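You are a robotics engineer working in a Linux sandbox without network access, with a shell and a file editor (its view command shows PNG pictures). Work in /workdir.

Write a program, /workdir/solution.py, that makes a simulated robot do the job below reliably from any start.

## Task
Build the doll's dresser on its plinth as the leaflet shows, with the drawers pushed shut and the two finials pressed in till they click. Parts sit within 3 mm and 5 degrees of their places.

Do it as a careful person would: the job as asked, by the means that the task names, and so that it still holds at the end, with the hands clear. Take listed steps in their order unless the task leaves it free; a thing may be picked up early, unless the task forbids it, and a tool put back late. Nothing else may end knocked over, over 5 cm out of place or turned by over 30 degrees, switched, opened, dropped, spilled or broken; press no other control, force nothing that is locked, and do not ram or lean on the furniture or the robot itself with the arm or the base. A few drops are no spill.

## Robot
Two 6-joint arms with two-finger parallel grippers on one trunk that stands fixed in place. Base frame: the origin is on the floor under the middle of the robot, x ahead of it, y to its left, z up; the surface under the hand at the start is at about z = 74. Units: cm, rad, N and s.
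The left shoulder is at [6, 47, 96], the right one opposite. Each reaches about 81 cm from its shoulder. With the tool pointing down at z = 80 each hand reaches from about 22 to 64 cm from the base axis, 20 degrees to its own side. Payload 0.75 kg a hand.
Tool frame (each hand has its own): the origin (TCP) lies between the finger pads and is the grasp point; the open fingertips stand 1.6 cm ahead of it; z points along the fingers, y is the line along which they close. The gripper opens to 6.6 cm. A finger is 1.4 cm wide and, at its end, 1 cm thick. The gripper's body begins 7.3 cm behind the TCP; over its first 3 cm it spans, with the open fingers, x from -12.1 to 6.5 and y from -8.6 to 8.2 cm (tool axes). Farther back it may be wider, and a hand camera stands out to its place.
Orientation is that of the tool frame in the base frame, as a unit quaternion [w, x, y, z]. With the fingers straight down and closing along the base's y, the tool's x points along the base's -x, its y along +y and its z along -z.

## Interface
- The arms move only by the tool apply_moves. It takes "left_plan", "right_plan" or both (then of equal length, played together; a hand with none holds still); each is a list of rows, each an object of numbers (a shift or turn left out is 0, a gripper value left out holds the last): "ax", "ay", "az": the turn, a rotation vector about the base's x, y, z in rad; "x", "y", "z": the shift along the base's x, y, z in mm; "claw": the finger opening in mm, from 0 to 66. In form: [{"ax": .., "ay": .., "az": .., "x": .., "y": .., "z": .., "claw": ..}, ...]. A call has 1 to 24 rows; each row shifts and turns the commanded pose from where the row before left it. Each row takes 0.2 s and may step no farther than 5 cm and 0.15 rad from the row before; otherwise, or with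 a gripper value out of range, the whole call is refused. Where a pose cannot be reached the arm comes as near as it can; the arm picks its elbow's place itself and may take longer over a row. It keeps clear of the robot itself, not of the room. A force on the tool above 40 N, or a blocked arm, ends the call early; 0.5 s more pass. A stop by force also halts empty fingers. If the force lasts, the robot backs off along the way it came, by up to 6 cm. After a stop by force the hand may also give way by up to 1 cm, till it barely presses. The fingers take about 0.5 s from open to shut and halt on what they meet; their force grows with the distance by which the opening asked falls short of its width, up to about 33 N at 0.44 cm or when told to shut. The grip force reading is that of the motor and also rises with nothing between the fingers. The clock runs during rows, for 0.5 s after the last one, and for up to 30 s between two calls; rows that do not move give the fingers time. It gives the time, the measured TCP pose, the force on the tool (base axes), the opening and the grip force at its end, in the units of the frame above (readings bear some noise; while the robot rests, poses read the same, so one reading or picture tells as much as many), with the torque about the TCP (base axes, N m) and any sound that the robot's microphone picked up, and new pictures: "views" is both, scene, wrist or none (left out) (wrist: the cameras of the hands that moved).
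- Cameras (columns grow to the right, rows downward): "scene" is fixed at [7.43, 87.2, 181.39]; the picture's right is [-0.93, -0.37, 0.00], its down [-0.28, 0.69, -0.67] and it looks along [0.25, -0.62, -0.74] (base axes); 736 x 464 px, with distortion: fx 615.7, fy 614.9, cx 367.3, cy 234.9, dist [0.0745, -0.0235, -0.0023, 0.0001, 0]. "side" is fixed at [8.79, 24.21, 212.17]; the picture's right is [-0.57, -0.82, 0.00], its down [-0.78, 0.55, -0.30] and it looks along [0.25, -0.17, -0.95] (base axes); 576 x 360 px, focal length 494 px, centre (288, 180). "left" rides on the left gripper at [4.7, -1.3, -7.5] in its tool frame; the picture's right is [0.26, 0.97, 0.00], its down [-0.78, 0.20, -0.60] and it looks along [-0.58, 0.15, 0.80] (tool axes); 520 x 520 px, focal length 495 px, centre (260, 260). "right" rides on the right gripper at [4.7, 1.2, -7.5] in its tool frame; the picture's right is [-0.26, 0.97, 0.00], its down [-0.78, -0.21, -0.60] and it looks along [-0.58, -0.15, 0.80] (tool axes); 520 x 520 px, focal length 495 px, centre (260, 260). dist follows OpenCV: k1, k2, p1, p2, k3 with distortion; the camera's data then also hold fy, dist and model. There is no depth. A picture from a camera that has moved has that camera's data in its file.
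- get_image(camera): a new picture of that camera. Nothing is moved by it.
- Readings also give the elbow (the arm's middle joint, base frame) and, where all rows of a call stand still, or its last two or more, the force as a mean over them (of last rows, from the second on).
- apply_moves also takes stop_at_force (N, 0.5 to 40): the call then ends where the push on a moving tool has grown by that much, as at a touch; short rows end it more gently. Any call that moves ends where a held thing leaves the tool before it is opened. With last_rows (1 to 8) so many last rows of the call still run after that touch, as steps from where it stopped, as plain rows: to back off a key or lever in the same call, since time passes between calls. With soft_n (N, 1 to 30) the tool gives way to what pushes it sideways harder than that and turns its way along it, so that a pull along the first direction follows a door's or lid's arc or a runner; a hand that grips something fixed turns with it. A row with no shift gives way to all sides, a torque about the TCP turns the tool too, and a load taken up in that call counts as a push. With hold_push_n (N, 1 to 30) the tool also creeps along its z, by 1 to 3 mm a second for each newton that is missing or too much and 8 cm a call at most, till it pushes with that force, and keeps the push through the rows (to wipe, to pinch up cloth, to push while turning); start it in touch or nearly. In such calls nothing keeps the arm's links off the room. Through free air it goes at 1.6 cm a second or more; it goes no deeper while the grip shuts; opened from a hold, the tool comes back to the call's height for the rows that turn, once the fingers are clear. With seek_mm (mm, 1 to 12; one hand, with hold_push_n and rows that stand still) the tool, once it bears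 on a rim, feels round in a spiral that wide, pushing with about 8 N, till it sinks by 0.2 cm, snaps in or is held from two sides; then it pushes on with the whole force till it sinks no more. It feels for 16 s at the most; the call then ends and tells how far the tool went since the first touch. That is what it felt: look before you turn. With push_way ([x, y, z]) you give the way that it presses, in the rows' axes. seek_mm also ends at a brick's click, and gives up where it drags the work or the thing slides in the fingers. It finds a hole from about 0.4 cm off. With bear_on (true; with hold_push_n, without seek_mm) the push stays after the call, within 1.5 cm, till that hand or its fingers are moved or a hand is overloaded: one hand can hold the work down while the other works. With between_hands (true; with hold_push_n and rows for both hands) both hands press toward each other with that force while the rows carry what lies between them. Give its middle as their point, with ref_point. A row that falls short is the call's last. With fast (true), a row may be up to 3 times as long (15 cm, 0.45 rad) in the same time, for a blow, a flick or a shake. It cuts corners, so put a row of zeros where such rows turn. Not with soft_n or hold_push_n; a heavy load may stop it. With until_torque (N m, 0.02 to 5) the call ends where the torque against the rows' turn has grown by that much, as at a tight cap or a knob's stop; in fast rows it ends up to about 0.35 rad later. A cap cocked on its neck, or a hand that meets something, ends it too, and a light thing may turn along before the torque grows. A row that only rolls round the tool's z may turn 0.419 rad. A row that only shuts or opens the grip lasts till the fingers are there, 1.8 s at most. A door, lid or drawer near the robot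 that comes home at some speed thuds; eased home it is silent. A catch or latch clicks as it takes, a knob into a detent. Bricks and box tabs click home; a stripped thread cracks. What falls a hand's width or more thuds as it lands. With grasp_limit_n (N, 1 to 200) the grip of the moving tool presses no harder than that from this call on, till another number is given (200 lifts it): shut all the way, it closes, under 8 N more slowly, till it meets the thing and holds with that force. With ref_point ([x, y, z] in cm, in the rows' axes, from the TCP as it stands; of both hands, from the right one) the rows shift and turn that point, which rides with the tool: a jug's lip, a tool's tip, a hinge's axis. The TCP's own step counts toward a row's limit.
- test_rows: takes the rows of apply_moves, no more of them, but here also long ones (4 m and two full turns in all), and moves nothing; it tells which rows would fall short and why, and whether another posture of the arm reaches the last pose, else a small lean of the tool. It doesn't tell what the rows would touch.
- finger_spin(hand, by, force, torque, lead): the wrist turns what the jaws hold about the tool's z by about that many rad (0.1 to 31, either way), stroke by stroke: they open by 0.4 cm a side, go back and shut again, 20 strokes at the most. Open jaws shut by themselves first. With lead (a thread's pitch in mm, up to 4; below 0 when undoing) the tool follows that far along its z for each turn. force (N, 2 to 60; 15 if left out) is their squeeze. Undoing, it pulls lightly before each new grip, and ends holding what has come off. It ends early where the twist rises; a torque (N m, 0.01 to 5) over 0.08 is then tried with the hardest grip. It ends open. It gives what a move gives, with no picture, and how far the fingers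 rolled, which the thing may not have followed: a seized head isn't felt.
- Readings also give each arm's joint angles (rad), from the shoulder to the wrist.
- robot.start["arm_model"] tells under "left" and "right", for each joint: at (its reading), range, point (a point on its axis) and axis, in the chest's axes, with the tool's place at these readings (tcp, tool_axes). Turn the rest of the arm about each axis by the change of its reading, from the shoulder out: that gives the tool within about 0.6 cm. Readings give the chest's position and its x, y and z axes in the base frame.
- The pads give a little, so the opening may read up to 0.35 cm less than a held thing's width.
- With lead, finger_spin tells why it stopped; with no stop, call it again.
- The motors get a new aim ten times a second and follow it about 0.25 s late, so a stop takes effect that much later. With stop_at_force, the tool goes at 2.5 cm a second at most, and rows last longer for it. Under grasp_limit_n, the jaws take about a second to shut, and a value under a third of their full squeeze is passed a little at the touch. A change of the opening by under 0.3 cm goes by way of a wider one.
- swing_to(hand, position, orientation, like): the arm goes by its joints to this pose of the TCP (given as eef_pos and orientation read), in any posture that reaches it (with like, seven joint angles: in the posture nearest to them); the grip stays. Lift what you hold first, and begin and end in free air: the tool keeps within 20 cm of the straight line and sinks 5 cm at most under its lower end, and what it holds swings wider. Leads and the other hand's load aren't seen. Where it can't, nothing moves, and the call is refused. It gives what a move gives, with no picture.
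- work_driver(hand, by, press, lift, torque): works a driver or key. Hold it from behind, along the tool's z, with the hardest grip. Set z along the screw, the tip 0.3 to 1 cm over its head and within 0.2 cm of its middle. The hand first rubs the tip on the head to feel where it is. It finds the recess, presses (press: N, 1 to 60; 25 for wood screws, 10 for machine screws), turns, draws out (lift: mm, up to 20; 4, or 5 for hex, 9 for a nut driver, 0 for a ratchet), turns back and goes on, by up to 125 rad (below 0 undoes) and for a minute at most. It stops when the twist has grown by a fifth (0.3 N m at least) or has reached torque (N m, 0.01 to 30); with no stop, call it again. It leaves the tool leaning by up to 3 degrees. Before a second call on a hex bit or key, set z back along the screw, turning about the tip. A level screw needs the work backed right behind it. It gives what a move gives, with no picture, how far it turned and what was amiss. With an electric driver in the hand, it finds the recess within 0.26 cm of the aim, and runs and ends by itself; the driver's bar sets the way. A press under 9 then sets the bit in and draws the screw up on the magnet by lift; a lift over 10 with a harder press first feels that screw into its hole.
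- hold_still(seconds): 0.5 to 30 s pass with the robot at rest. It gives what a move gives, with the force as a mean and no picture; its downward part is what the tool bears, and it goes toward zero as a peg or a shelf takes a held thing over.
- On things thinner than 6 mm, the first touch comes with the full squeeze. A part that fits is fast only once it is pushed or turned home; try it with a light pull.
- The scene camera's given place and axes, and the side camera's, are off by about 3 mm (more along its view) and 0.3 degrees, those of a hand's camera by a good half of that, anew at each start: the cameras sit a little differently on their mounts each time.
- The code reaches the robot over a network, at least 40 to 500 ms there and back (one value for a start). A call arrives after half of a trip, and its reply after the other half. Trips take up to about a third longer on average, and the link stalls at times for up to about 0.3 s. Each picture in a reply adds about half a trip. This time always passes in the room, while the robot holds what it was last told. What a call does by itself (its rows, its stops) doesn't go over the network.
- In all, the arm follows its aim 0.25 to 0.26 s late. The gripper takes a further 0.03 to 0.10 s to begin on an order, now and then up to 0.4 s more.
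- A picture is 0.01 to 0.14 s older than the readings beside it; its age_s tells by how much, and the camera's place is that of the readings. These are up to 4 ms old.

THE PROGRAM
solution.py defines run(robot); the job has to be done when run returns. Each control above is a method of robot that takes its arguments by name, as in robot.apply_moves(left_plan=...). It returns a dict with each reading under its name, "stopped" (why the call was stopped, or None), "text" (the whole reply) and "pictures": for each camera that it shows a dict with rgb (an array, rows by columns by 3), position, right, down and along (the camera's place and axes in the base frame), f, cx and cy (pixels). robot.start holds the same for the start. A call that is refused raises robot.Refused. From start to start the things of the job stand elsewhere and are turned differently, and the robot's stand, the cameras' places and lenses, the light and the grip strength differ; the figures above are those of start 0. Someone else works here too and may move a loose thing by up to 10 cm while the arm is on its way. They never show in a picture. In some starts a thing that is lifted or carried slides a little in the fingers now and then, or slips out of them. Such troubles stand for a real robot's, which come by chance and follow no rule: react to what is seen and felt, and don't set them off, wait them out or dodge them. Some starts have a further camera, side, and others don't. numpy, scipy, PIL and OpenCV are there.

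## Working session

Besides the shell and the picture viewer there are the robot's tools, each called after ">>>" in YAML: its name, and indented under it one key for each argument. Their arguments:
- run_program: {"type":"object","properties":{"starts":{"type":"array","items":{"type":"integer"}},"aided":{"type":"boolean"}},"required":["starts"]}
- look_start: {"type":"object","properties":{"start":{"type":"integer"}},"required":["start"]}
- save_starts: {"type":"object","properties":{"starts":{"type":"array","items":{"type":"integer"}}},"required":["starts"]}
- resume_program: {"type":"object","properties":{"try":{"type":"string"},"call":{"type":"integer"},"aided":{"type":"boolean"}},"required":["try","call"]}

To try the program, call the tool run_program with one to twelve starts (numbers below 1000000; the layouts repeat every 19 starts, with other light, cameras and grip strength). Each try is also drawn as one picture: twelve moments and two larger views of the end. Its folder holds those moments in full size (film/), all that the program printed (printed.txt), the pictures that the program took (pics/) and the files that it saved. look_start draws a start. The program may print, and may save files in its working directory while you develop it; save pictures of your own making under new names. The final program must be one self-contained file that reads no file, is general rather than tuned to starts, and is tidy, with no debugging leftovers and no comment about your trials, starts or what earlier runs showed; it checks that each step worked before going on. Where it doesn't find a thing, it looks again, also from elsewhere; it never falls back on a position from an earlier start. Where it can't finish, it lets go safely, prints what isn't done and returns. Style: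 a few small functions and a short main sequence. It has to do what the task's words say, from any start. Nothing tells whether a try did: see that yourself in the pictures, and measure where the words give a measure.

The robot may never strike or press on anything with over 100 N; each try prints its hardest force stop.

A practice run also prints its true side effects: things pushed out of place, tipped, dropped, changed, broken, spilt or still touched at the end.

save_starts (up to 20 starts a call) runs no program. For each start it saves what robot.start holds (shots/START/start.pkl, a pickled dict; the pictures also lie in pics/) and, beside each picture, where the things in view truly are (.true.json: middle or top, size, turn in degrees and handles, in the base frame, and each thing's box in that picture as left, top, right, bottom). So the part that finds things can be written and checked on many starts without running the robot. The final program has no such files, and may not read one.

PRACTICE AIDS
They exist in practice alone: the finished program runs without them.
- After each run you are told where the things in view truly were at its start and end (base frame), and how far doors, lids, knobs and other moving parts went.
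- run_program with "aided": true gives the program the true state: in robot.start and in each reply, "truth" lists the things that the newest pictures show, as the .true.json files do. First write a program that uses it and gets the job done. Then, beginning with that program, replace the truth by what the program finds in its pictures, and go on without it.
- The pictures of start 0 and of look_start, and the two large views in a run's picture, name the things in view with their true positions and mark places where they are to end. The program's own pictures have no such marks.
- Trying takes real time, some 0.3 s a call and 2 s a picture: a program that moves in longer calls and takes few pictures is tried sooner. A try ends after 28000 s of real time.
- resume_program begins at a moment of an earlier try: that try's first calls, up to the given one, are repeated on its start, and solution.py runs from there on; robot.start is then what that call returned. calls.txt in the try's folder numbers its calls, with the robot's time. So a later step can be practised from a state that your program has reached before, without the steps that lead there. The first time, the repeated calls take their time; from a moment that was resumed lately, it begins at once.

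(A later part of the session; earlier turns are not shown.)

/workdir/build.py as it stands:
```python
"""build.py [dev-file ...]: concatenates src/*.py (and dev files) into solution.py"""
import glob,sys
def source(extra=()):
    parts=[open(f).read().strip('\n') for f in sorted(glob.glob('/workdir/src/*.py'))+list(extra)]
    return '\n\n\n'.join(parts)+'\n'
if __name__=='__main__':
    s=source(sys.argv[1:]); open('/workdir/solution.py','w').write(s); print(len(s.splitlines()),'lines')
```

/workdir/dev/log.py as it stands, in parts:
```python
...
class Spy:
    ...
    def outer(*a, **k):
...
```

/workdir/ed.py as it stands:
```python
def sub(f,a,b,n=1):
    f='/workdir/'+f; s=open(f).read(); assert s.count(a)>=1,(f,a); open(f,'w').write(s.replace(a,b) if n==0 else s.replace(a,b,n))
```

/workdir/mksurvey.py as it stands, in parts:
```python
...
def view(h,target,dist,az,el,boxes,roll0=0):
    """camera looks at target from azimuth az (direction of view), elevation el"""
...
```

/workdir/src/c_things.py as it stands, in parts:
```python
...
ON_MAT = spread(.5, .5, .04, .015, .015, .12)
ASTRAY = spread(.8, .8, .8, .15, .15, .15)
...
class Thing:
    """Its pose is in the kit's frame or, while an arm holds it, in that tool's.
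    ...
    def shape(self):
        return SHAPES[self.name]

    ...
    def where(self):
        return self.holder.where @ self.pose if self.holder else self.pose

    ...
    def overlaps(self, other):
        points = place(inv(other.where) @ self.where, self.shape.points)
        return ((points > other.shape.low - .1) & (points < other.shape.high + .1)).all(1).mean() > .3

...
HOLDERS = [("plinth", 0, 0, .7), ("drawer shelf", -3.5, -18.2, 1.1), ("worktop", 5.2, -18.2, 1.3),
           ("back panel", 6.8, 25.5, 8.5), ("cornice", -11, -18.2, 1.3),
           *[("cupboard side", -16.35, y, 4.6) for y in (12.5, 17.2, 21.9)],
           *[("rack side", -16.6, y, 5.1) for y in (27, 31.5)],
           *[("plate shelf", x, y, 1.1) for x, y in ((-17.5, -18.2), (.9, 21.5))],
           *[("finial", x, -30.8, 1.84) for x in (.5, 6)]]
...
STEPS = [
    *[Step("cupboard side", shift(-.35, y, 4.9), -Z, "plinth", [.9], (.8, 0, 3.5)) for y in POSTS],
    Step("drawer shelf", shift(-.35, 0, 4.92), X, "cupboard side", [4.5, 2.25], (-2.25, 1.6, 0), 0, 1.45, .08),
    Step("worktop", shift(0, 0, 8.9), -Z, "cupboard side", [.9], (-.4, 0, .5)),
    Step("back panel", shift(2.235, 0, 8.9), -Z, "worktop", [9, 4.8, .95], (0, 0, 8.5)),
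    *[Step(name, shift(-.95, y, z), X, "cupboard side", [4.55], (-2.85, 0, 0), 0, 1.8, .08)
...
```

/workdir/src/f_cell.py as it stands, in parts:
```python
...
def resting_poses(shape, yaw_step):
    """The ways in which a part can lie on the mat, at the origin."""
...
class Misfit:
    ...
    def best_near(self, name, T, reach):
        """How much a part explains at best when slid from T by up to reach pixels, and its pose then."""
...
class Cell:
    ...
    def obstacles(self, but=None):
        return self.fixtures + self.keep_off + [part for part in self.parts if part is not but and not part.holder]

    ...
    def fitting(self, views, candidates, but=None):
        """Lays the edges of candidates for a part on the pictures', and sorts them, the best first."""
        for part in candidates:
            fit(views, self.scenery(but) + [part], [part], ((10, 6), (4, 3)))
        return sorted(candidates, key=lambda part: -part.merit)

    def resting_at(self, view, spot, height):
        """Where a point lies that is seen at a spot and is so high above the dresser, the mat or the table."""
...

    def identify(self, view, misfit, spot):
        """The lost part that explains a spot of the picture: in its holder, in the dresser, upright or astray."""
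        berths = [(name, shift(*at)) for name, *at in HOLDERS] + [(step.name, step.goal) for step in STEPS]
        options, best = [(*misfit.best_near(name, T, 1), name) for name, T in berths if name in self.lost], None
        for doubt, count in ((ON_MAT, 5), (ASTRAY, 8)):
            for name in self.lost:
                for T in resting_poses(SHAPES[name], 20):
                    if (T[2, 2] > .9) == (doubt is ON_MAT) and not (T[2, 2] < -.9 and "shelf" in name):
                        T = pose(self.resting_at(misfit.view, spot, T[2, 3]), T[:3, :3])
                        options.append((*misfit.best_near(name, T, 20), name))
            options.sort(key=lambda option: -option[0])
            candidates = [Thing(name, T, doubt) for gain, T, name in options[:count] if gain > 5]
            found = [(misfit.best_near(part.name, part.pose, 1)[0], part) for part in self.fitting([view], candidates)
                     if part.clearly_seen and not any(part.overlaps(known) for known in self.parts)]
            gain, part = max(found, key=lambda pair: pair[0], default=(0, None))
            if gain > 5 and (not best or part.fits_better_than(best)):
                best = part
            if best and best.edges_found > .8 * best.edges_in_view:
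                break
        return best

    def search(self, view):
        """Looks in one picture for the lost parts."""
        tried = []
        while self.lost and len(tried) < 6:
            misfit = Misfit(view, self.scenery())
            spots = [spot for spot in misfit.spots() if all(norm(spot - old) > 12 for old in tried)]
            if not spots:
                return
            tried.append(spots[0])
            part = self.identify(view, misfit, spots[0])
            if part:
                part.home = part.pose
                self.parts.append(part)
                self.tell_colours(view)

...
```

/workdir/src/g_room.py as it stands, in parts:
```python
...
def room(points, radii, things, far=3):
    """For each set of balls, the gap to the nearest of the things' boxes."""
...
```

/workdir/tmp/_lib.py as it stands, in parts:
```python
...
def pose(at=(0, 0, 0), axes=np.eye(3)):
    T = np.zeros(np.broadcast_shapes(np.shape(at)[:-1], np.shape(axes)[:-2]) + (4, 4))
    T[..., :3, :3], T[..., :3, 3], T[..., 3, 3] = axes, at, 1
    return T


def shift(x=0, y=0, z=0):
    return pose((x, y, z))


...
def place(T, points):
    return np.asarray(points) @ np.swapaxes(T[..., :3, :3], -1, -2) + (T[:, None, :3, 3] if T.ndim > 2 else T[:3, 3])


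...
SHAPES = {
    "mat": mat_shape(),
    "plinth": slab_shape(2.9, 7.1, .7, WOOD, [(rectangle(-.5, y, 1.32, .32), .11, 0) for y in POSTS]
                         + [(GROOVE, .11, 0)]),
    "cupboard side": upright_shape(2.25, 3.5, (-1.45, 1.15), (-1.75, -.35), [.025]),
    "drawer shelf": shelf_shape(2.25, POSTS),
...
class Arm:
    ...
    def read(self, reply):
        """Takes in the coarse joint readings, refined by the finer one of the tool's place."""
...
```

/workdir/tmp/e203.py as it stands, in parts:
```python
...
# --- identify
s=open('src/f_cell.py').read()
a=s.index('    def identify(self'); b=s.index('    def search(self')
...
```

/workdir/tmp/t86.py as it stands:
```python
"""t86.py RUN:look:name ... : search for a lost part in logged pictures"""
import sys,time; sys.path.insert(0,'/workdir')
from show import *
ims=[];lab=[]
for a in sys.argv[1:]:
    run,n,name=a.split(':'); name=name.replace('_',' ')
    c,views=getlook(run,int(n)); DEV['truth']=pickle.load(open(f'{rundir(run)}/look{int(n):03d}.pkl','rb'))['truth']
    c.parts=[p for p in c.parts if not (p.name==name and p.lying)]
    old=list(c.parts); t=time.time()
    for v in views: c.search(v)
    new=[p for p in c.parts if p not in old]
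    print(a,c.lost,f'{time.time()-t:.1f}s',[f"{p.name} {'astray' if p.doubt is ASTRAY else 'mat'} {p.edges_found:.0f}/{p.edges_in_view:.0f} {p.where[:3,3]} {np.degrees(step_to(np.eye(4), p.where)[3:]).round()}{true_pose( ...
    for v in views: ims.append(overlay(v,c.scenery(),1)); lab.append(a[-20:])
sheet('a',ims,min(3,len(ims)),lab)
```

```bash
cd /workdir && sed -n 86,160p src/h_plan.py; cat show.py | head -60
```

```text
    return {arm: np.tile(cost.reshape(count, -1).min(0), count) for arm, cost in costs.items()}


def berth_costs(arm, name, berth, grips, things=None, among=True, opening=OPEN):
    """What each grip costs for taking a part from a berth or bringing it there; without things, by reach alone."""
    cost, tried = np.full(len(grips.tool), np.inf), np.flatnonzero(np.broadcast_to(among, len(grips.tool)))
    tried = tried[np.isfinite(strain(arm.solve(berth.pose @ grips.tool[tried])))]
    at, width = berth.pose @ grips.tool[tried], grips.width[tried]
    visits = [(at @ shift(z=-BACK_OFF), np.maximum(opening, clear_of(width))), (at @ shift(z=-1.5), clear_of(width)), (at, clear_of(width))]
    visits += [(shift(*-berth.way * berth.length * share) @ at, width) for share in (.3, .6, 1)]
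    q = arm.solve(np.array([T for T, _ in visits]))
    looking_up = np.maximum((at @ arm.camera.pose)[:, 2, 2] + .4, 0)
    cost[tried] = strain(q).max(0) + looking_up + arm.dislike(at) + np.where(np.ptp(np.nan_to_num(q), axis=0).max(1) < 1.5, 0, np.inf)
    for k in (2, 0, 5, 1, 3, 4) if things else ():
        left = np.isfinite(cost[tried])
        gaps = room_for_arm(arm, q[k, left], visits[k][1][left], things + [Thing(name, berth.pose)] * (k < 3))
        cost[tried[left]] += tightness(gaps, -.2, .6) / 2 + 2 * (gaps < .03)
    return cost


def free_spots(cell, part, liking):
    """The three spots of the mat with most room and liking."""
    spots = np.array([(x, y, 1) for x in range(-17, 6) for y in range(-30, 31)], float)
    holders = SHAPES["mat"].boxes[1:]
    space = norm(np.maximum(abs(spots[:, None] - holders.mean(2)) - np.ptp(holders, axis=2) / 2, 0), axis=2).min(1)
    merit = np.minimum(space, room(spots[:, None], 0, cell.obstacles(but=part)[2:], 7)) + liking(spots)
    for _ in range(3):
        spot = spots[merit.argmax()]
        merit[norm(spots - spot, axis=1) < 6] = -np.inf
        yield spot[:2]


def free_berths(cell, part, spots):
    """The poses in which the part could be laid down at these spots."""
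    things = cell.obstacles(but=part)
    for spot, rest in itertools.product(spots, resting_poses(part.shape, 30)):
        points = np.maximum(place(shift(*spot) @ rest, part.shape.points), (-np.inf, -np.inf, .6))[None]
        if on_mat(points, -.5) and room(points, 0, things[:2]) > .5 and room(points, 0, things[2:]) > 1.4:
            yield Berth(shift(*spot) @ rest, -Z, 3.5)


def handover_costs(giver, taker, grips, given, taken):
    """What it costs for the two hands to hold the part at once, for each pair of grips."""
    balls = [hand_balls(arm, grips.tool[which], clear_of(grips.width[which])) for arm, which in ((giver, given), (taker, taken))]
    facing = grips.tool[given, :3, 2] @ grips.tool[taken, :3, 2].T
    return HANDOVER_COST + tightness(ball_gaps(*balls), 1.2, 3.5) + np.where(facing < .5, abs(facing + .2), np.inf)


def one_more_leg(cell, part, grips, to_go, so_far, berths):
    """The cost to the goal of each arm and grip, if the part is regripped once more, and how that is done."""
    costs = {arm: np.full(len(grips.tool), np.inf) for arm in cell.arms}
    how = {arm: np.full(len(grips.tool), None) for arm in cell.arms}

    def offer(arm, cost, ways):
        for index in np.flatnonzero(cost + grips.cost < costs[arm]):
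            costs[arm][index], how[arm][index] = cost[index] + grips.cost[index], ways(index)

    for giver in cell.arms:
        taker, given = giver.other, np.flatnonzero(np.isfinite(so_far[giver]))
        taken = np.argsort(to_go[taker])[:min(400, np.isfinite(to_go[taker]).sum())]
        if len(given) and len(taken) and part.name != "finial":
            pairs = np.full((len(grips.tool), len(taken)), np.inf)
            for some in np.array_split(given, len(given) // 100 + 1):
                pairs[some] = handover_costs(giver, taker, grips, some, taken) + to_go[taker][taken]
            best = taken[pairs.argmin(1)]
            offer(giver, pairs.min(1), lambda index: Leg(taker, grips.tool[best[index]], grips.width[best[index]]))

    def by_way_of(berth, things):
        downward = (berth.pose @ grips.tool)[:, 2, 2] < -.3
        onward = min((berth_costs(arm, part.name, berth, grips, things, downward & np.isfinite(to_go[arm])) + to_go[arm]).min()
                     for arm in cell.arms)
        return {arm: PUT_DOWN_COST + onward + berth_costs(
            arm, part.name, berth, grips, things, downward & np.isfinite(so_far[arm] + onward)) for arm in cell.arms}

    hopes = [min((cost + so_far[arm]).min() for arm, cost in by_way_of(berth, None).items()) for berth in berths]
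"""show.py RUN n1 n2 ... : overlays of looks (after fit); -b before; -r raw"""
from lib import *
import glob
exec(open('/workdir/dev/log.py').read().split('_look, _photo')[0])
print=_print
def rundir(r): return sorted(glob.glob(f'/workdir/runs/{r}*'))[0]
def getlook(run,n,key='after'):
    d=pickle.load(open(f'{rundir(run)}/look{n:03d}.pkl','rb')); c=cell_of(d[key],None)
    arms=[a for name in d['arms'] for a in c.arms if a.name==name]
    views=[View(dict(rgb=cv2.imdecode(j,1),f=f,cx=260,cy=260),a.camera) for j,f,a in zip(d['jpg'],d['f'],arms)]
    c.views=views
    return c,views
def getstate(run,i): return cell_of(pickle.load(open(f'{rundir(run)}/state{i:02d}.pkl','rb'))['state'],None)
if __name__=='__main__':
    a=sys.argv[2:]; ns=[int(x) for x in a if x[0]!='-']; ims=[];lab=[]; k=2 if '-2' in a else 1
    for n in ns:
        c,views=getlook(sys.argv[1],n,'before' if '-b' in a else 'after')
        for v in views:
            ims.append(np.rot90(up(v.rgb,k),2) if '-r' in a else overlay(v,c.scenery(),k)); lab.append(f'{n}{v.camera.holder.name[0]}')
    sheet('a',ims,min(len(ims),3 if k==1 else 2),lab)
```

```bash
cd /workdir && (timeout 560 python3 fake.py 0 > tmp/fake0.txt 2>&1 &) ; python3 tmp/t86.py 022_start73:22:drawer_shelf 022_start73:23:drawer_shelf 022_start73:24:drawer_shelf 022_start73:25:drawer_shelf 022_start73:26:drawer_shelf
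```

```text
022_start73:22:drawer_shelf [] 1.7s ['drawer shelf astray 54/62 [-10.41 -16.59   0.66] [ 4. -5. 14.] true-est -7.9 -5.1 +14.4 yaw 11 tilt 0']
022_start73:23:drawer_shelf [] 3.2s ['drawer shelf mat 57/75 [-12.05 -15.41   0.28] [ 0.  0. 11.] true-est +8.5 -16.9 +18.2 yaw 11 tilt 0']
022_start73:24:drawer_shelf [] 0.8s ['drawer shelf mat 72/82 [ -9.08 -19.33   0.28] [   0.   -0. -169.] true-est -21.2 +22.3 +18.2 yaw 11 tilt 0']
022_start73:25:drawer_shelf [] 0.7s ['drawer shelf mat 78/91 [ -9.16 -19.94   0.28] [  -0.    0. -169.] true-est -20.4 +28.4 +18.2 yaw 11 tilt 0']
022_start73:26:drawer_shelf ['drawer shelf'] 2.4s []
```

View /workdir/tmp/a.png

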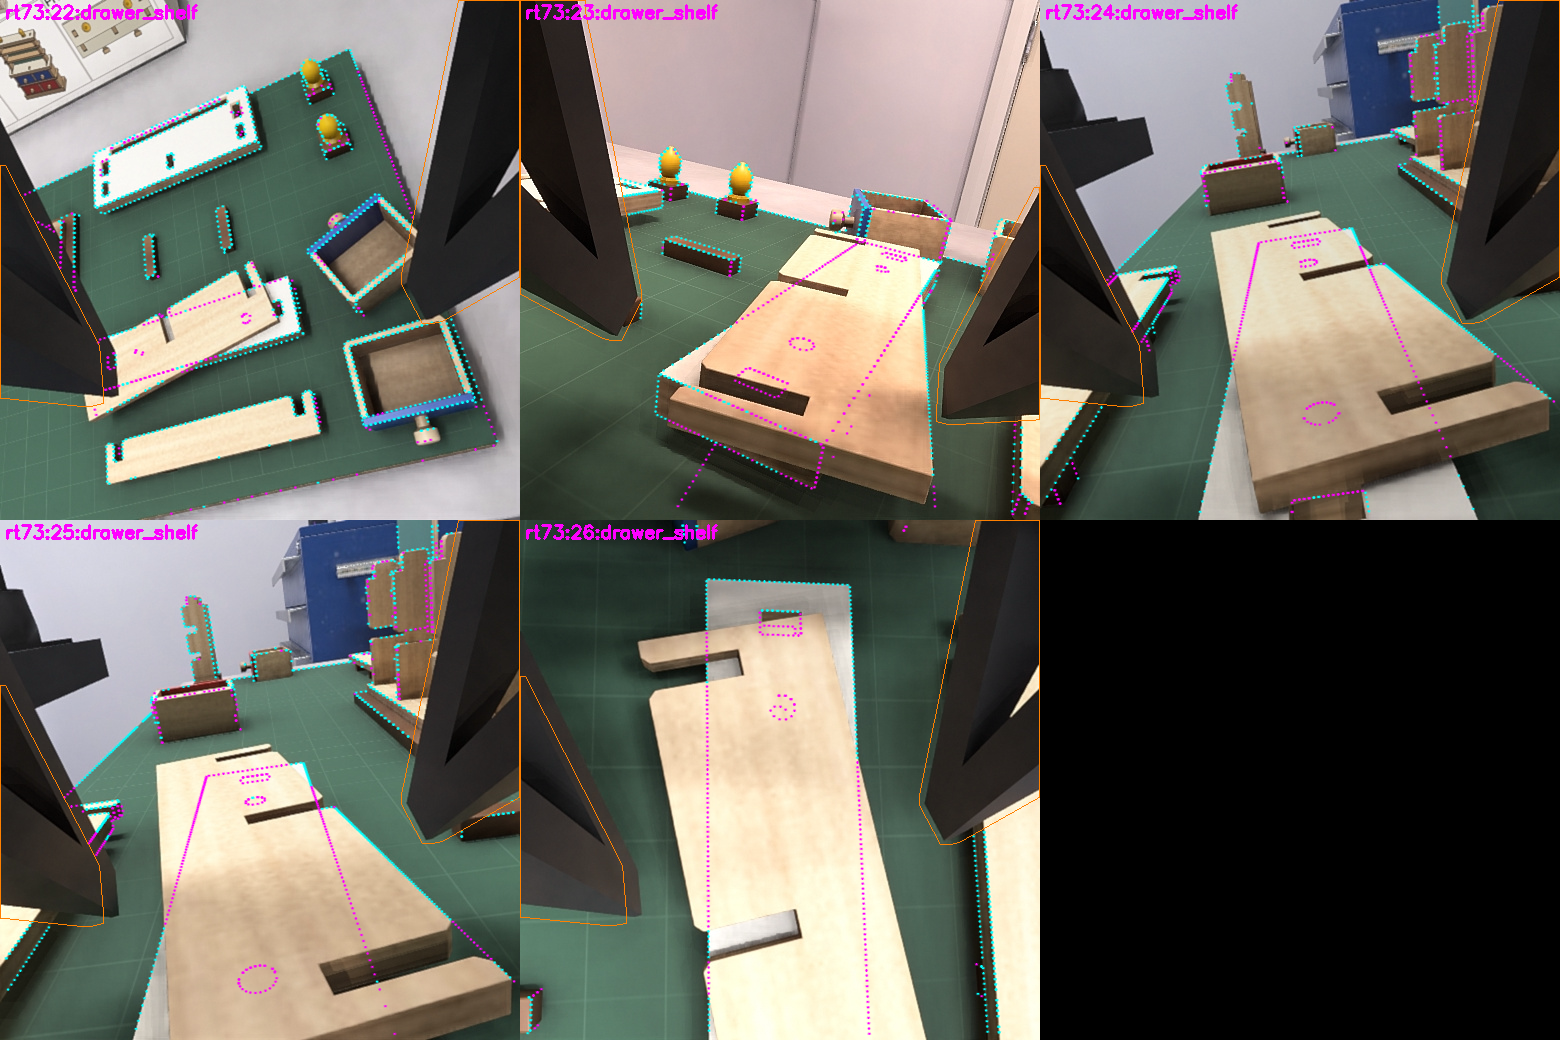

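```bash
cd /workdir && cat src/b_shapes.py; cat tmp/fake0.txt | tail -5
```

```text
# ---------------------------------------------------------------- shapes

WOOD, WHITE, BROWN, GREEN, TEAL, RED, BLUE, GOLD, BLACK, PALE = np.array([
    (240, 205, 155), (250, 245, 230), (115, 75, 52), (72, 112, 80), (85, 150, 140),
    (175, 56, 48), (66, 100, 180), (235, 180, 30), (40, 38, 40), (215, 205, 200)], float)
POSTS = (-6.2, 0, 6.2)


def rectangle(x, y, half_x, half_y):
    return [(x + a * half_x, y + b * half_y) for a, b in ((-1, -1), (1, -1), (1, 1), (-1, 1))]


def circle(x, y, radius):
    return [(x + radius * np.cos(a), y + radius * np.sin(a)) for a in np.arange(12) * np.pi / 6]


def bevelled(corners):
    """An outline in which each corner given as (x, y, bevel) is cut off."""
    xy = np.array([c[:2] for c in corners], float)
    outline = []
    for corner, here, before, after in zip(corners, xy, np.roll(xy, 1, 0), np.roll(xy, -1, 0)):
        outline += [here + corner[2] * unit(p - here) for p in (before, after)] if len(corner) > 2 else [here]
    return outline


def ring(outline, z):
    return np.c_[np.array(outline, float), np.full(len(outline), z)]


def band(low, high, colour):
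    """The faces between two rings. A face is (its rings, its colour)."""
    return [([np.array([low[i - 1], low[i], high[i], high[i - 1]])], colour) for i in range(len(low))]


def board(corners, z0, z1, colour=WOOD, top=None, bottom=None, holes=()):
    """The faces of an outline raised from z0 to z1. A hole is (outline, upper bevel, lower bevel)."""
    outline = bevelled(corners)
    faces = band(ring(outline, z0), ring(outline, z1), colour)
    upper, lower = [ring(outline, z1)], [ring(outline, z0)[::-1]]
    for hole, above, below in holes:
        hole = np.array(hole)[::-1]
        rings = [ring(hole + wider * np.sign(hole - hole.mean(0)), z)
                 for wider, z in ((below, z0), (0, z0 + below), (0, z1 - above), (above, z1))]
        for low, high, shade in zip(rings, rings[1:], (.8, .55, .8)):
            faces += band(low, high, colour * shade) if high[0, 2] > low[0, 2] else []
        upper.append(rings[-1])
        lower.append(rings[0][::-1])
    return faces + [(upper, colour if top is None else top), (lower, colour if bottom is None else bottom)]


def turned_on_lathe(profile, colour):
    rings = [ring(circle(0, 0, radius), z) for z, radius in profile]
    faces = [face for low, high in zip(rings, rings[1:]) for face in band(low, high, colour)]
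    return faces + [([rings[0][::-1]], colour), ([rings[-1]], colour)]


def placed_faces(T, faces):
    return [([place(T, r) for r in rings], colour) for rings, colour in faces]


def box_faces(box, colour, top=None):
    x0, x1, y0, y1, z0, z1 = box
    return board([(x0, y0), (x1, y0), (x1, y1), (x0, y1)], z0, z1, colour, top)


def centred(x, y, half_x, half_y, z0, z1):
    return x - half_x, x + half_x, y - half_y, y + half_y, z0, z1


def skin(box, spacing):
    """Points all over the surface of a box (x0, x1, y0, y1, z0, z1)."""
    low, high = np.reshape(box, (3, 2)).T
    steps = [np.linspace(a, b, int(np.ceil((b - a) / spacing)) + 1) for a, b in zip(low, high)]
    points = np.array(list(itertools.product(*steps)))
    return points[(np.isclose(points, low) | np.isclose(points, high)).any(1)]


class Shape:
    """Flat coloured faces for the cameras, and boxes for the planner.
    On a round shape, the faces of one colour form one patch with no edges in it."""

    def __init__(self, faces, boxes=(), is_round=False):
        self.rings = [rings for rings, _ in faces]
        self.colours = np.array([colour for _, colour in faces])
        self.patches = (self.colours == self.colours[:, None]).all(2).argmax(1) if is_round else np.arange(len(faces))
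        self.normals = unit(np.array([np.cross(r[0], np.roll(r[0], -1, 0)).sum(0) for r in self.rings]))
        self.anchors = np.array([r[0][0] for r in self.rings])
        self.starts = np.vstack([r for rings in self.rings for r in rings])
        self.ends = np.vstack([np.roll(r, -1, 0) for rings in self.rings for r in rings])
        self.face_of = np.concatenate([np.full(len(r), i) for i, rings in enumerate(self.rings) for r in rings])
        self.low, self.high = self.starts.min(0), self.starts.max(0)
        self.boxes = np.reshape(boxes, (-1, 3, 2)).astype(float)

    def points(self):
        return np.vstack([skin(box, 1) for box in self.boxes])


def block_shape(colour, *boxes):
    return Shape([face for box in boxes for face in box_faces(box, colour)], boxes)


def notch(at, mouth, half=.33):
    return [(mouth, at + half, .15), (0, at + half), (0, at - half), (mouth, at - half, .15)]


def upright_shape(depth, height, foot, head, notches):
    """A side: half its depth and height, the spans of its two tenons, the heights of its notches."""
    tip = height + .9
    corners = [(-depth, -height), (foot[0], -height), (foot[0], -tip, .15), (foot[1], -tip, .15),
               (foot[1], -height), (depth, -height), (depth, height), (head[1], height), (head[1], tip, .15),
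               (head[0], tip, .15), (head[0], height), (-depth, height)]
    corners += [corner for at in notches for corner in notch(at, -depth, .34)]
    boxes = [centred(0, 0, depth, .3, -height, height), (*foot, -.3, .3, -tip, 0), (*head, -.3, .3, 0, tip)]
    return Shape(placed_faces(turn(X, 90), board(corners, -.3, .3)), boxes)


def shelf_shape(depth, notches):
    corners = [(-depth, -7.1), (depth, -7.1)] + [c for at in notches for c in notch(at, depth)[::-1]]
    return Shape(board(corners + [(depth, 7.1), (-depth, 7.1)], -.28, .28), [centred(0, 0, depth, 7.1, -.28, .28)])


def slab_shape(depth, length, height, top, holes):
    return Shape(board(rectangle(0, 0, depth, length), -height, height, top=top, holes=holes),
                 [centred(0, 0, depth, length, -height, height)])


def drawer_shape(colour):
    front, floor = centred(-1.4, 0, .2, 2.75, -1.53, 1.53), centred(.7, 0, 1.9, 2.45, -1.53, -1.23)
    outline = [(-1.2, -2.75), (2.9, -2.75, .2), (2.9, 2.75, .2), (-1.2, 2.75)]
    walls = board(outline + [(-1.2, 2.45), (2.6, 2.45), (2.6, -2.45), (-1.2, -2.45)], -1.53, 1.53)
    knob = turned_on_lathe([(-2.85, .45), (-2.8, .56), (-2.68, .64), (-2.3, .64), (-2.18, .5), (-2.18, .3), (-1.6, .3)], WOOD)
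    boxes = [front, floor, (2.6, 2.9, -2.75, 2.75, -1.53, 1.53), centred(-2.25, 0, .65, .65, -.65, .65)]
    boxes += [centred(.85, y, 2.05, .15, -1.53, 1.53) for y in (-2.6, 2.6)]
    return Shape(box_faces(front, colour) + walls + box_faces(floor, .7 * WOOD) + placed_faces(turn(Y, 90), knob),
                 boxes)


def panel_shape():
    corners = [(*corner, .15) for corner in rectangle(0, 0, 8.5, 5.5)]
    return Shape(placed_faces(turn(Y, 90), board(corners, -.25, .25, top=TEAL, bottom=TEAL)),
                 [centred(0, 0, .25, 5.5, -8.5, 8.5)])


def finial_shape():
    head = turned_on_lathe([(-.76, .7), (-.52, .7), (-.37, .44), (.04, .7), (.91, .7), (1.6, .15)], GOLD)
    return Shape(head + turned_on_lathe([(-1.6, .17), (-1.4, .3), (-.76, .3)], WOOD),
                 [centred(0, 0, .6, .6, -.76, 1.5), centred(0, 0, .28, .28, -1.6, 0)], is_round=True)


def mat_shape():
    """The mat with the tray and the holders that are fixed to it."""
    mat = (-21, 9, -34, 34, -1.8, 0)
    holders = [centred(0, 0, 3.73, 7.92, 0, .78), centred(6.8, 25.5, .87, 6.13, 0, 2.18)]
    holders += [centred(-16.5, y, 1.95, .95, 0, 1.1) for y in (12.5, 17.2, 21.9)]
    holders += [centred(-16.6, y, 1.35, .95, 0, 1.1) for y in (27, 31.5)]
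    holders += [centred(x, -30.8, .95, .95, 0, 1.1) for x in (.5, 6)]
    holders += [centred(x, y + side, depth, .4, 0, .8) for x, y, depth, apart in (
        (-17.55, -18.2, 1.05, 3.2), (-11, -18.2, 1.5, 5.45), (-3.2, -18.2, 1.8, 3.2), (5.25, -18.2, 2.35, 3.2),
        (.85, 21.5, 1.05, 3.2)) for side in (-apart, apart)]
    return Shape(box_faces(mat, .7 * WOOD, GREEN) + [f for box in holders for f in box_faces(box, BROWN)],
                 [mat] + holders)


def finger_ring(z):
    """The corners of a finger's section at z in the tool's frame; y counts from where it touches a held thing."""
    x0, x1, y0, y1 = [np.interp(z, (-7.3, -4.8, -3.6, 1.64), column) for column in (
        (-2.3, -3, -2.05, -.16), (1.9, 2.6, 1.82, .835), (.55, .55, .52, 0), (2.9, 2.9, 2.68, .207))]
    return ring([(x0, y0), (x1, y0), (x1, y1), (x0, y1)], z)


def finger_shape(side, *heights):
    rings = [(finger_ring(z) * (1, side, 1))[::side] for z in heights]
    faces = [face for low, high in zip(rings, rings[1:]) for face in band(low, high, BLACK)]
    return Shape(faces + [([rings[-1]], BLACK)])


GROOVE = rectangle(2.235, 0, .28, 5.53)
SHAPES = {
    "mat": mat_shape(),
    "plinth": slab_shape(2.9, 7.1, .7, WOOD, [(rectangle(-.5, y, 1.32, .32), .11, 0) for y in POSTS]
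                         + [(GROOVE, .11, 0)]),
    "cupboard side": upright_shape(2.25, 3.5, (-1.45, 1.15), (-1.75, -.35), [.025]),
    "drawer shelf": shelf_shape(2.25, POSTS),
    "worktop": slab_shape(2.9, 7.3, .5, WHITE, [(rectangle(-1.4, y, .72, .32), 0, .11) for y in POSTS]
                          + [(rectangle(.8, y, .72, .32), .11, 0) for y in POSTS[::2]] + [(GROOVE, .11, 0)]),
    "back panel": panel_shape(),
    "red drawer": drawer_shape(RED),
    "blue drawer": drawer_shape(BLUE),
    "rack side": upright_shape(1.2, 4, (-.7, .7), (-.5, .5), [1.55, -1.25]),
    "plate shelf": shelf_shape(1.2, POSTS[::2]),
    "cornice": slab_shape(1.85, 7.3, .5, WHITE, [(rectangle(0, y, .52, .32), 0, .11) for y in POSTS[::2]]
                          + [(circle(0, y, .32), 0, 0) for y in (-4, 4)]),
    "finial": finial_shape(),
    "table": block_shape(PALE, (-24, 40, -55, 55, -8, -1.8)),
    "leaflet": block_shape(PALE, (0, 30, -37, 17, 0, 40)),
    "platform": block_shape(BLACK, (-30, 19, -65, 65, 60, 83.5)),
    "hand": block_shape(BLACK, (-3.1, 3, -7.8, 7.8, -9.8, -7.3), (-11.7, 2, -3, 3, -13.5, -9.1),
                        (-3.5, 3.5, -3.5, 3.5, -23, -13), (4.5, 6.1, -2.2, 2.2, -9, -7.7)),
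    **{("fingertip", side): finger_shape(side, -1.5, 1.64) for side in (-1, 1)},
    **{("finger", side): finger_shape(side, -7.3, -4.8, -3.6, -1.5) for side in (-1, 1)},
}
```

```bash
cd /workdir && cat src/e_vision.py
```

```text
# ---------------------------------------------------------------- seeing

Drawing = collections.namedtuple("Drawing", "near face colours normals patches owners hidden")
Edges = collections.namedtuple("Edges", "owner point normal tints contrast clarity width worth slack")
Fit = collections.namedtuple("Fit", "doubts edges_in_view edges_found")
HUE_FIRST = np.eye(3) - .6 / 3


def camera_pose(picture):
    axes = Rotation.from_matrix(np.array([picture[k] for k in ("right", "down", "along")]).T)
    return pose(picture["position"], axes.as_matrix())


class View:
    """A picture without distortion, and the camera (a Thing) that took it."""

    def __init__(self, picture, camera):
        self.rgb, self.camera, self.f = picture["rgb"], camera, picture["f"]
        self.centre = np.array([picture["cx"], picture["cy"]]) - .5
        if "dist" in picture:
            lens = [np.array([(self.f, 0, self.centre[0]), (0, fy, self.centre[1]), (0, 0, 1)])
                    for fy in (picture["fy"], self.f)]
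            self.rgb = cv2.undistort(self.rgb, lens[0], np.array(picture["dist"]), None, lens[1])
        self.size = np.array(self.rgb.shape[1::-1])

    def halved(self):
        rgb = cv2.resize(self.rgb, None, fx=.5, fy=.5, interpolation=cv2.INTER_AREA)
        return View(dict(rgb=rgb, f=self.f / 2, **dict(zip(("cx", "cy"), (self.centre + .5) / 2))), self.camera)

    def pixels(self, local):
        return local[..., :2] / local[..., 2:] * self.f + self.centre

    def project(self, points):
        return self.pixels(place(inv(self.camera.where), points))

    def on_plane(self, pixel, height):
        """Where the ray through a pixel meets a level plane."""
        C = self.camera.where
        ray = C[:3, :3] @ np.append((pixel - self.centre) / self.f, 1)
        return C[:3, 3] + ray * (height - C[2, 3]) / ray[2]


def before_lens(corners, nearest=1.5):
    if corners[:, 2].min() > nearest:
        return corners
    kept = []
    for a, b in zip(corners, np.roll(corners, -1, 0)):
        kept += [a] if a[2] > nearest else []
        kept += [a + (b - a) * (nearest - a[2]) / (b[2] - a[2])] if (a[2] > nearest) != (b[2] > nearest) else []
    return np.reshape(kept, (-1, 3))


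def draw(view, things):
    """Which face each pixel should show (0: none), its inverse depth, and where the robot is in the way."""
    near, face = np.zeros(view.size[::-1], np.float32), np.zeros(view.size[::-1], np.int32)
    u, v = [((np.arange(n) - c) / view.f).astype(np.float32) for n, c in zip(view.size, view.centre)]
    colours, facing, patches, owners = [np.full((1, 3), np.nan)], [np.zeros((1, 3))], [[0]], [-1]
    for index, thing in enumerate(things):
        shape, M = thing.shape, inv(view.camera.where) @ thing.where
        normals, first = shape.normals @ M[:3, :3].T, len(owners)
        offsets = (normals * place(M, shape.anchors)).sum(1)
        colours.append(shape.colours * (.6 + .4 * shape.normals @ thing.where[2, :3]).clip(.35)[:, None])
        facing.append(normals)
        patches.append(first + shape.patches)
        owners += [index] * len(normals)
        corners = place(M, shape.starts)
        if (corners[:, :2] > corners[:, 2:] * (u[-1], v[-1])).all(0).any() or \
                (corners[:, :2] < corners[:, 2:] * (u[0], v[0])).all(0).any():
            continue
        for i in np.flatnonzero(offsets < -1e-6):
            rings = [view.pixels(r) for r in (before_lens(place(M, r)) for r in shape.rings[i]) if len(r) > 2]
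            if not rings:
                continue
            (x0, y0), (x1, y1) = np.clip([rings[0].min(0), rings[0].max(0) + 2], 0, view.size).astype(int)
            if x1 > x0 and y1 > y0:
                outline = [np.round((r - (x0, y0)) * 16).astype(np.int32) for r in rings]
                inside = cv2.fillPoly(np.zeros((y1 - y0, x1 - x0), np.uint8), outline, 1, shift=4)
                a, b, c = (normals[i] / offsets[i]).astype(np.float32)
                plane = a * u[x0:x1] + (b * v[y0:y1, None] + c)
                front = (inside > 0) & (plane > near[y0:y1, x0:x1])
                near[y0:y1, x0:x1][front], face[y0:y1, x0:x1][front] = plane[front], first + i
    owners = np.array(owners)
    robot = np.array([is_robot(thing) for thing in things] + [False])[owners][face]
    hidden = cv2.dilate(robot.astype(np.uint8), np.ones((11, 11))) > 0
    return Drawing(near, face, np.vstack(colours), np.vstack(facing), np.concatenate(patches), owners, hidden)


def is_robot(thing):
    return thing.holder is not None and thing.doubt is None


def tint(rgb):
    """Colour without brightness, as two numbers."""
    r, g, b = np.moveaxis(np.log(np.float32(rgb) + 12), -1, 0)
    return np.stack([r - g, (r + g) / 2 - b], -1)


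def edge_samples(view, shape, M):
    """Points along the edges of a shape that stands at M before the camera, about 5 pixels apart,
    with the number of the edge that each lies on."""
    ends = [view.pixels(np.maximum(place(M, end), (-np.inf, -np.inf, 5))) for end in (shape.starts, shape.ends)]
    counts = np.clip(norm(ends[1] - ends[0], axis=1) / 5 + .6, 0, 150).astype(int)
    edge = np.repeat(np.arange(len(counts)), counts)
    share = (np.arange(len(edge)) - np.repeat(np.cumsum(counts) - counts, counts) + .5) / counts[edge]
    return shape.starts[edge] + share[:, None] * (shape.ends - shape.starts)[edge], edge


def visible_edges(view, things):
    """Points on the things' edges that the view should show, with the colours on their two sides.
    Inside corners are left out, as shadows blur them."""
    drawing, found = draw(view, things), []
    patch = drawing.patches[drawing.face]
    for index, thing in enumerate(things):
        if is_robot(thing) or thing.name == "table":
            continue
        shape, M = thing.shape, inv(view.camera.where) @ thing.where
        points, edge = edge_samples(view, shape, M)
        local = place(M, points)
        at = view.pixels(np.maximum(local, (-np.inf, -np.inf, 1)))
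        keep = (local[:, 2] > 2) & (at > 5).all(1) & (at < view.size - 6).all(1)
        points, edge, local, at = points[keep], edge[keep], local[keep], at[keep]
        along = unit(shape.ends - shape.starts)[edge] @ M[:3, :3].T
        normal = unit(view.pixels(local + .01 * along) - at)[:, ::-1] * (-1, 1)
        far_in, inner, outer, far_out = [tuple(np.round(at + d * normal).astype(int).T[::-1])
                                         for d in (-2.5, -1.5, 1.5, 2.7)]
        own, beyond = shape.face_of[edge] + np.argmax(drawing.owners == index), drawing.face[outer]
        keep = (patch[inner] == drawing.patches[own]) & (patch[inner] == patch[far_in]) & ~drawing.hidden[inner]
        keep &= (patch[outer] != patch[inner]) & (patch[outer] == patch[far_out])
        keep &= ((drawing.normals[own] * local).sum(1) < 0) & (drawing.near[outer] * (local[:, 2] - .25) < 1)
        parallel = (drawing.normals[own] * drawing.normals[beyond]).sum(1) > .8
        keep &= ~parallel | (drawing.near[outer] * (local[:, 2] + .4) < 1) \
            | (norm(unit(drawing.colours[own]) - unit(drawing.colours[beyond]), axis=1) > .03)
        rays = np.c_[(np.transpose(far_out[::-1]) - view.centre) / view.f, np.ones(len(own))]
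        proud = ((rays - drawing.near[far_out][:, None] * local) * drawing.normals[own]).sum(1)
        keep &= proud < 1e-5 + .1 * parallel * drawing.near[far_out]
        faces = np.c_[drawing.face[far_in], beyond]
        found.append([a[keep] for a in (np.full(len(edge), index), points, at, normal, faces, local[:, 2])])
    owner, points, at, normals, faces, depths = map(np.concatenate, zip(*found))
    across = at[:, None, None] + np.multiply.outer((-1, 1), np.arange(3, 20))[..., None] * normals[:, None, None]
    across = np.clip(np.round(across).astype(int), 0, view.size - 1)
    widths = 3 + np.cumprod(patch[across[..., 1], across[..., 0]] == drawing.patches[faces, None], 2).sum(2).min(1)
    rays = unit(np.c_[(at - view.centre) / view.f, np.ones(len(at))])
    glancing = (drawing.normals[faces] * rays[:, None]).sum(2, keepdims=True) > -.15
    sides = np.where(glancing, np.nan, drawing.colours[faces])
    cast = (tint(view.rgb[::4, ::4]) - tint(drawing.colours)[drawing.face[::4, ::4]])[~drawing.hidden[::4, ::4]]
    tints = tint(sides) + np.nanmedian(np.vstack([cast, (0, 0)]), axis=0).clip(-.15, .15)
    contrast = np.nan_to_num(np.log((sides[:, 1] + 12) / (sides[:, 0] + 12))) @ HUE_FIRST
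    hued = norm(tints[:, 0] - tints[:, 1], axis=1) > .2
    clarity = np.where(hued, 1, np.clip(2 * norm(contrast, axis=1), .12, .6))
    worth = np.where(hued, 1, np.where(drawing.owners[faces[:, 1]] == owner, .8 * clarity, .7))
    slack = 1.1 + .02 * view.f / depths
    return Edges(owner, points, normals, tints, contrast, clarity, np.where(hued, np.inf, widths), worth, slack)


def edge_points(things, edges):
    poses = np.array([thing.where for thing in things])[edges.owner]
    return (poses[:, :3, :3] @ edges.point[..., None])[..., 0] + poses[:, :3, 3]


def match(view, things, edges, radius):
    """For each edge point the best fitting edge of the picture within radius pixels, and its strength."""
    if not len(edges.owner):
        return np.zeros((0, 2)), np.zeros(0)
    at, steps = view.project(edge_points(things, edges)), np.arange(-radius - 2.5, radius + 2.51, .5)
    grid = np.float32(at[:, None] + steps[:, None] * edges.normal[:, None])
    smooth = cv2.GaussianBlur(np.float32(view.rgb), (0, 0), max(.7, radius / 10))
    colours = cv2.remap(smooth, grid, None, cv2.INTER_LINEAR, borderMode=cv2.BORDER_REPLICATE)
    change = (colours[:, 2:] - colours[:, :-2])[:, 3:-3]
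    likeness = (unit(change / (colours[:, 4:-4] + 12) @ HUE_FIRST) * unit(edges.contrast)[:, None]).sum(2)
    tints, lit, clarity = tint(colours), np.clip((colours.mean(2) - 15) / 30, 0, 1), edges.clarity[:, None]
    likeness += (likeness > 0) * (1 - likeness) * .6 * (1 - np.minimum(lit[:, :-8], lit[:, 8:]))
    strength = norm(change, axis=2) * (clarity * np.maximum(likeness, 0) ** 2 + .3 * (1 - clarity))
    leeway = .07 + .2 * np.square(edges.tints).sum(2)
    off_colour = sum(lit[side] * np.nan_to_num(np.square(tints[side] - edges.tints[:, [k]]).sum(2) / leeway[:, [k]])
                     for k, side in enumerate((np.s_[:, :-10], np.s_[:, 10:])))
    before, here, after, offsets = strength[:, :-2], strength[:, 1:-1], strength[:, 2:], steps[5:-5]
    trust = np.maximum(np.exp(-off_colour), .1) * np.clip((here - 2) / 20, 0, 1.5)
    merit = ((here >= before) & (here > after)) * trust * np.exp(-(offsets / radius) ** 2)
    best = np.arange(len(at)), merit.argmax(1)
    between = .25 * (before - after)[best] / np.minimum((before + after - 2 * here)[best], -1e-6)
    offset = offsets[best[1]] + np.clip(between, -.5, .5)
    return at + offset[:, None] * edges.normal, (merit[best] > 0) * (edges.width >= radius) * np.minimum(trust[best], 1)


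def misses_and_slopes(view, things, edges, targets, free):
    """How far in pixels each edge point lies off its match, and how that changes with each free number."""
    points, C = edge_points(things, edges), view.camera.where
    local = place(inv(C), points)
    miss = ((targets - view.pixels(local)) * edges.normal).sum(1)
    slope = np.c_[edges.normal, -(edges.normal * local[:, :2]).sum(1) / local[:, 2]] * view.f / local[:, 2:] @ C[:3, :3].T
    columns = []
    for body in free:
        carries = np.array([body in (thing, thing.holder) for thing in things], float)[edges.owner]
        carries -= body in (view.camera, view.camera.holder)
        columns.append(carries[:, None] * np.c_[slope, np.cross(points - body.where[:3, 3], slope)] @ body.twists())
    return miss, np.hstack(columns)


def fit(views, things, free, rounds=((14, 9), (6, 4), (3,)), together=0):
    """Moves the free arms, cameras and things, within their doubts and along a step that they may take together,
    till their edges lie on the pictures'. Gives the doubts that remain and counts the edges that took part."""
    prior = inv(block_diag(*[body.doubt for body in free]) + np.outer(together, together))
    cuts = np.cumsum([len(body.doubt) for body in free])
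    for radii in rounds:
        outlines = [visible_edges(view, things) for view in views]
        for radius in radii:
            matches = [match(view, things, edges, radius) for view, edges in zip(views, outlines)]
            for _ in range(3):
                weight, pull = prior.copy(), -prior @ np.concatenate([body.from_home() for body in free])
                tally = np.zeros((2, len(things)))
                for view, edges, (targets, strength) in zip(views, outlines, matches):
                    miss, slopes = misses_and_slopes(view, things, edges, targets, free)
                    weighted = slopes.T * (strength / (1 + (miss / (radius / 5)) ** 2) / max(2, radius / 3) ** 2)
                    weight, pull = weight + weighted @ slopes, pull + weighted @ miss
                    hits, worth = (abs(miss) < edges.slack) & (strength > .05), edges.worth * slopes.any(1)
                    tally += [np.bincount(edges.owner, worth * counted, len(things)) for counted in (1, hits)]
                for body, step in zip(free, np.split(np.linalg.solve(weight, pull), cuts)):
                    body.nudge(step)
    for thing, counts in zip(things, tally.T):
        if thing in free:
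            thing.edges_in_view, thing.edges_found = counts
    doubts, spans = inv(weight), np.split(np.arange(len(weight)), cuts[:-1])
    return Fit([doubts[np.ix_(span, span)] for span in spans], *tally.sum(1))


def rough_aim(view, things, body):
    """The step of body, which carries the camera, that best lays a blurred drawing on the picture."""
    def detail(rgb):
        small = np.log(cv2.resize(rgb.astype(np.float32), None, fx=.5, fy=.5, interpolation=cv2.INTER_AREA) + 20)
        return cv2.GaussianBlur(small, (0, 0), .8) - cv2.GaussianBlur(small, (0, 0), 4)

    half, C = view.halved(), view.camera.where
    drawing = draw(half, things)
    riding = np.array([thing.holder is body for thing in things] + [False])[drawing.owners][drawing.face]
    usable = cv2.erode(np.uint8(~(drawing.hidden | riding))[::2, ::2], np.ones((5, 5)))[..., None]
    expected = detail(np.nan_to_num(drawing.colours, nan=150)[drawing.face]) * usable
    actual = cv2.copyMakeBorder(detail(half.rgb) * usable, *[20] * 4, cv2.BORDER_CONSTANT)
    twists, ahead = body.twists(), C[:3, 3] + 30 * C[:3, 2] - body.where[:3, 3]
    slide = C[:3, :2].T @ (twists[:3] + np.cross(twists[3:].T, ahead).T) * -view.f / 4 / 30
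    slopes = np.vstack([slide, np.degrees(C[:3, 2] @ twists[3:])])
    doubt = slopes @ body.doubt @ slopes.T + np.eye(3) * .3
    rolls = np.linspace(-2.4, 2.4, 9) * np.sqrt(doubt[2, 2])
    changes = np.array([(x, y, roll) for roll in rolls for y in range(-20, 21) for x in range(-20, 21)])
    rolled = [cv2.warpAffine(expected, cv2.getRotationMatrix2D(tuple(half.centre / 2), roll, 1), expected.shape[1::-1])
              for roll in rolls]
    merit = np.ravel([cv2.matchTemplate(actual, drawn, cv2.TM_CCORR) for drawn in rolled])
    merit *= np.exp(-(changes @ inv(doubt) * changes).sum(1) / 80)
    return body.doubt @ slopes.T @ inv(doubt) @ changes[merit.argmax()]
```

```bash
cd /workdir && cat > tmp/e204.py <<'EOF'
from ed import sub
sub('src/f_cell.py', '''    def identify(self, view, misfit, spot):
''', '''    def on_top(self, view, name, T):
        """The pose nearest to T, on the way to the camera, in which a part is free of the known things."""
        way = view.camera.where[:3, 3] - T[:3, 3]
        poses = pose(np.outer(np.arange(0, 5, .2), way / way[2])) @ T
        return poses[np.argmax(room(place(poses, SHAPES[name].points), 0, self.obstacles()) > -.05)]

    def has_room_for(self, part):
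        if any(np.array_equal(step.goal, part.home) for step in STEPS):
            return not any(part.overlaps(known) for known in self.parts)
        inside = room(place(part.pose, part.shape.points)[:, None], 0, self.obstacles()) < -.2
        return inside.mean() < .02 or part.at_holder

    def identify(self, view, misfit, spot):
''')
EOF
grep -n "overlaps" src/*.py; sed -n 1,30p ed.py
```

```text
src/c_things.py:67:    def overlaps(self, other):
src/f_cell.py:203:                     if part.clearly_seen and not any(part.overlaps(known) for known in self.parts)]
def sub(f,a,b,n=1):
    f='/workdir/'+f; s=open(f).read(); assert s.count(a)>=1,(f,a); open(f,'w').write(s.replace(a,b) if n==0 else s.replace(a,b,n))
```

```bash
cd /workdir && cat > tmp/e204.py <<'EOF'
import re
f='/workdir/src/f_cell.py'; s=open(f).read()
a=s.index('    def identify('); b=s.index('    def search(')
s=s[:a]+'''    def on_top(self, view, name, T):
        """The pose nearest to T, on the way to the camera, in which a part is free of the known things."""
        way = view.camera.where[:3, 3] - T[:3, 3]
        poses = pose(np.outer(np.arange(0, 5, .2), way / way[2])) @ T
        return poses[np.argmax(room(place(poses, SHAPES[name].points), 0, self.obstacles()) > -.05)]

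    def identify(self, view, misfit, spot):
        """The lost part that explains a spot of the picture: upright on the mat, in its holder or in the dresser,
        or, if that fits clearly better, fallen anyhow and on anything."""
        def ranked(options):
            return [(name, T) for gain, T, name in sorted(options, key=lambda option: -option[0]) if gain > 5]

        def borne_out(candidates):
            return [part for part in self.fitting([view], candidates) if part.clearly_seen and gain_of(part) > 5
                    and not any(part.overlaps(known) for known in self.parts)]

        def gain_of(part):
            return misfit.best_near(part.name, part.pose, 1)[0]

        berths = [(name, shift(*at)) for name, *at in HOLDERS] + [(step.name, step.goal) for step in STEPS]
        options = [(*misfit.best_near(name, T, 1), name) for name, T in berths if name in self.lost]
        for name in self.lost:
            for T in resting_poses(SHAPES[name], 20):
                if T[2, 2] > .9 or T[2, 2] > -.9 or "shelf" not in name:
                    T = pose(self.resting_at(misfit.view, spot, T[2, 3]), T[:3, :3])
                    options.append((*misfit.best_near(name, T, 20), name))
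        upright = [Thing(name, T, ON_MAT) for name, T in ranked(options) if T[2, 2] > .9][:5]
        fallen = [Thing(name, self.on_top(view, name, T), ASTRAY) for name, T in ranked(options)[:8]]
        best = max(borne_out(upright), key=gain_of, default=None)
        return next((part for part in borne_out(fallen) if not best or part.merit > 1.2 * best.merit + part.enough_edges), best)

'''+s[b:]
s=s.replace('if T[2, 2] > .9 or T[2, 2] > -.9 or "shelf" not in name','if T[2, 2] > -.9 or "shelf" not in name')
open(f,'w').write(s)
EOF
python3 tmp/e204.py; head -20 lib.py;  python3 tmp/t86.py 022_start73:22:drawer_shelf 022_start73:23:drawer_shelf 022_start73:24:drawer_shelf 022_start73:25:drawer_shelf 022_start73:26:drawer_shelf; cat tmp/fake0.txt | tail
```

```text
import build as _b
open('/workdir/tmp/_lib.py','w').write(_b.source())
exec(compile(_b.source(),'/workdir/tmp/_lib.py','exec'))
from tools import load,truth,save,sheet,hcat,up
import pickle,time,sys
np.set_printoptions(linewidth=200,suppress=True,precision=2)
OFF={0:(0,0),8:(0,0),11:(0,0),1:(-5,0),3:(0,5),15:(0,5),17:(0,5),4:(-5,10),6:(5,10),7:(0,-5),16:(0,-5),18:(5,0)}
def origin(s):
    o=OFF.get(s%19,(-5,-5)); return np.array([54+o[0],7.5+o[1],76.5])
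class Fake:
    class Refused(Exception): pass
    def __init__(s,start): s.start=start
def overlay(view,things,k=2,rot=True):
    e=visible_edges(view,things); t,w=match(view,things,e,3); at=view.project(edge_points(things,e))
    im=cv2.resize(view.rgb,None,fx=k,fy=k,interpolation=cv2.INTER_CUBIC)
    for u,o,w in zip(at,norm(t-at,axis=1),w):
        cv2.circle(im,tuple(np.round(((u+.5)*k-.5)*8).astype(int).tolist()),8 if k>1 else 5,(0,255,255) if o<1 and w>.05 else (255,0,255),-1,cv2.LINE_AA,3)
    h=cv2.resize(draw(view,things).hidden.astype(np.uint8),None,fx=k,fy=k,interpolation=cv2.INTER_NEAREST)
    cv2.drawContours(im,cv2.findContours(h,cv2.RETR_LIST,cv2.CHAIN_APPROX_NONE)[0],-1,(255,128,0),1)
    return np.rot90(im,2) if rot else im
022_start73:22:drawer_shelf [] 1.7s ['drawer shelf astray 97/134 [-11.17 -17.41   2.33] [ 2.  0. 13.] true-est -0.3 +3.1 -2.3 yaw 11 tilt 0']
022_start73:23:drawer_shelf [] 3.5s ['drawer shelf mat 57/75 [-12.05 -15.41   0.28] [ 0.  0. 11.] true-est +8.5 -16.9 +18.2 yaw 11 tilt 0']
022_start73:24:drawer_shelf [] 1.7s ['drawer shelf mat 72/82 [ -9.08 -19.33   0.28] [   0.   -0. -169.] true-est -21.2 +22.3 +18.2 yaw 11 tilt 0']
022_start73:25:drawer_shelf [] 2.3s ['drawer shelf mat 78/91 [ -9.16 -19.94   0.28] [  -0.    0. -169.] true-est -20.4 +28.4 +18.2 yaw 11 tilt 0']
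022_start73:26:drawer_shelf ['drawer shelf'] 2.7s []
```

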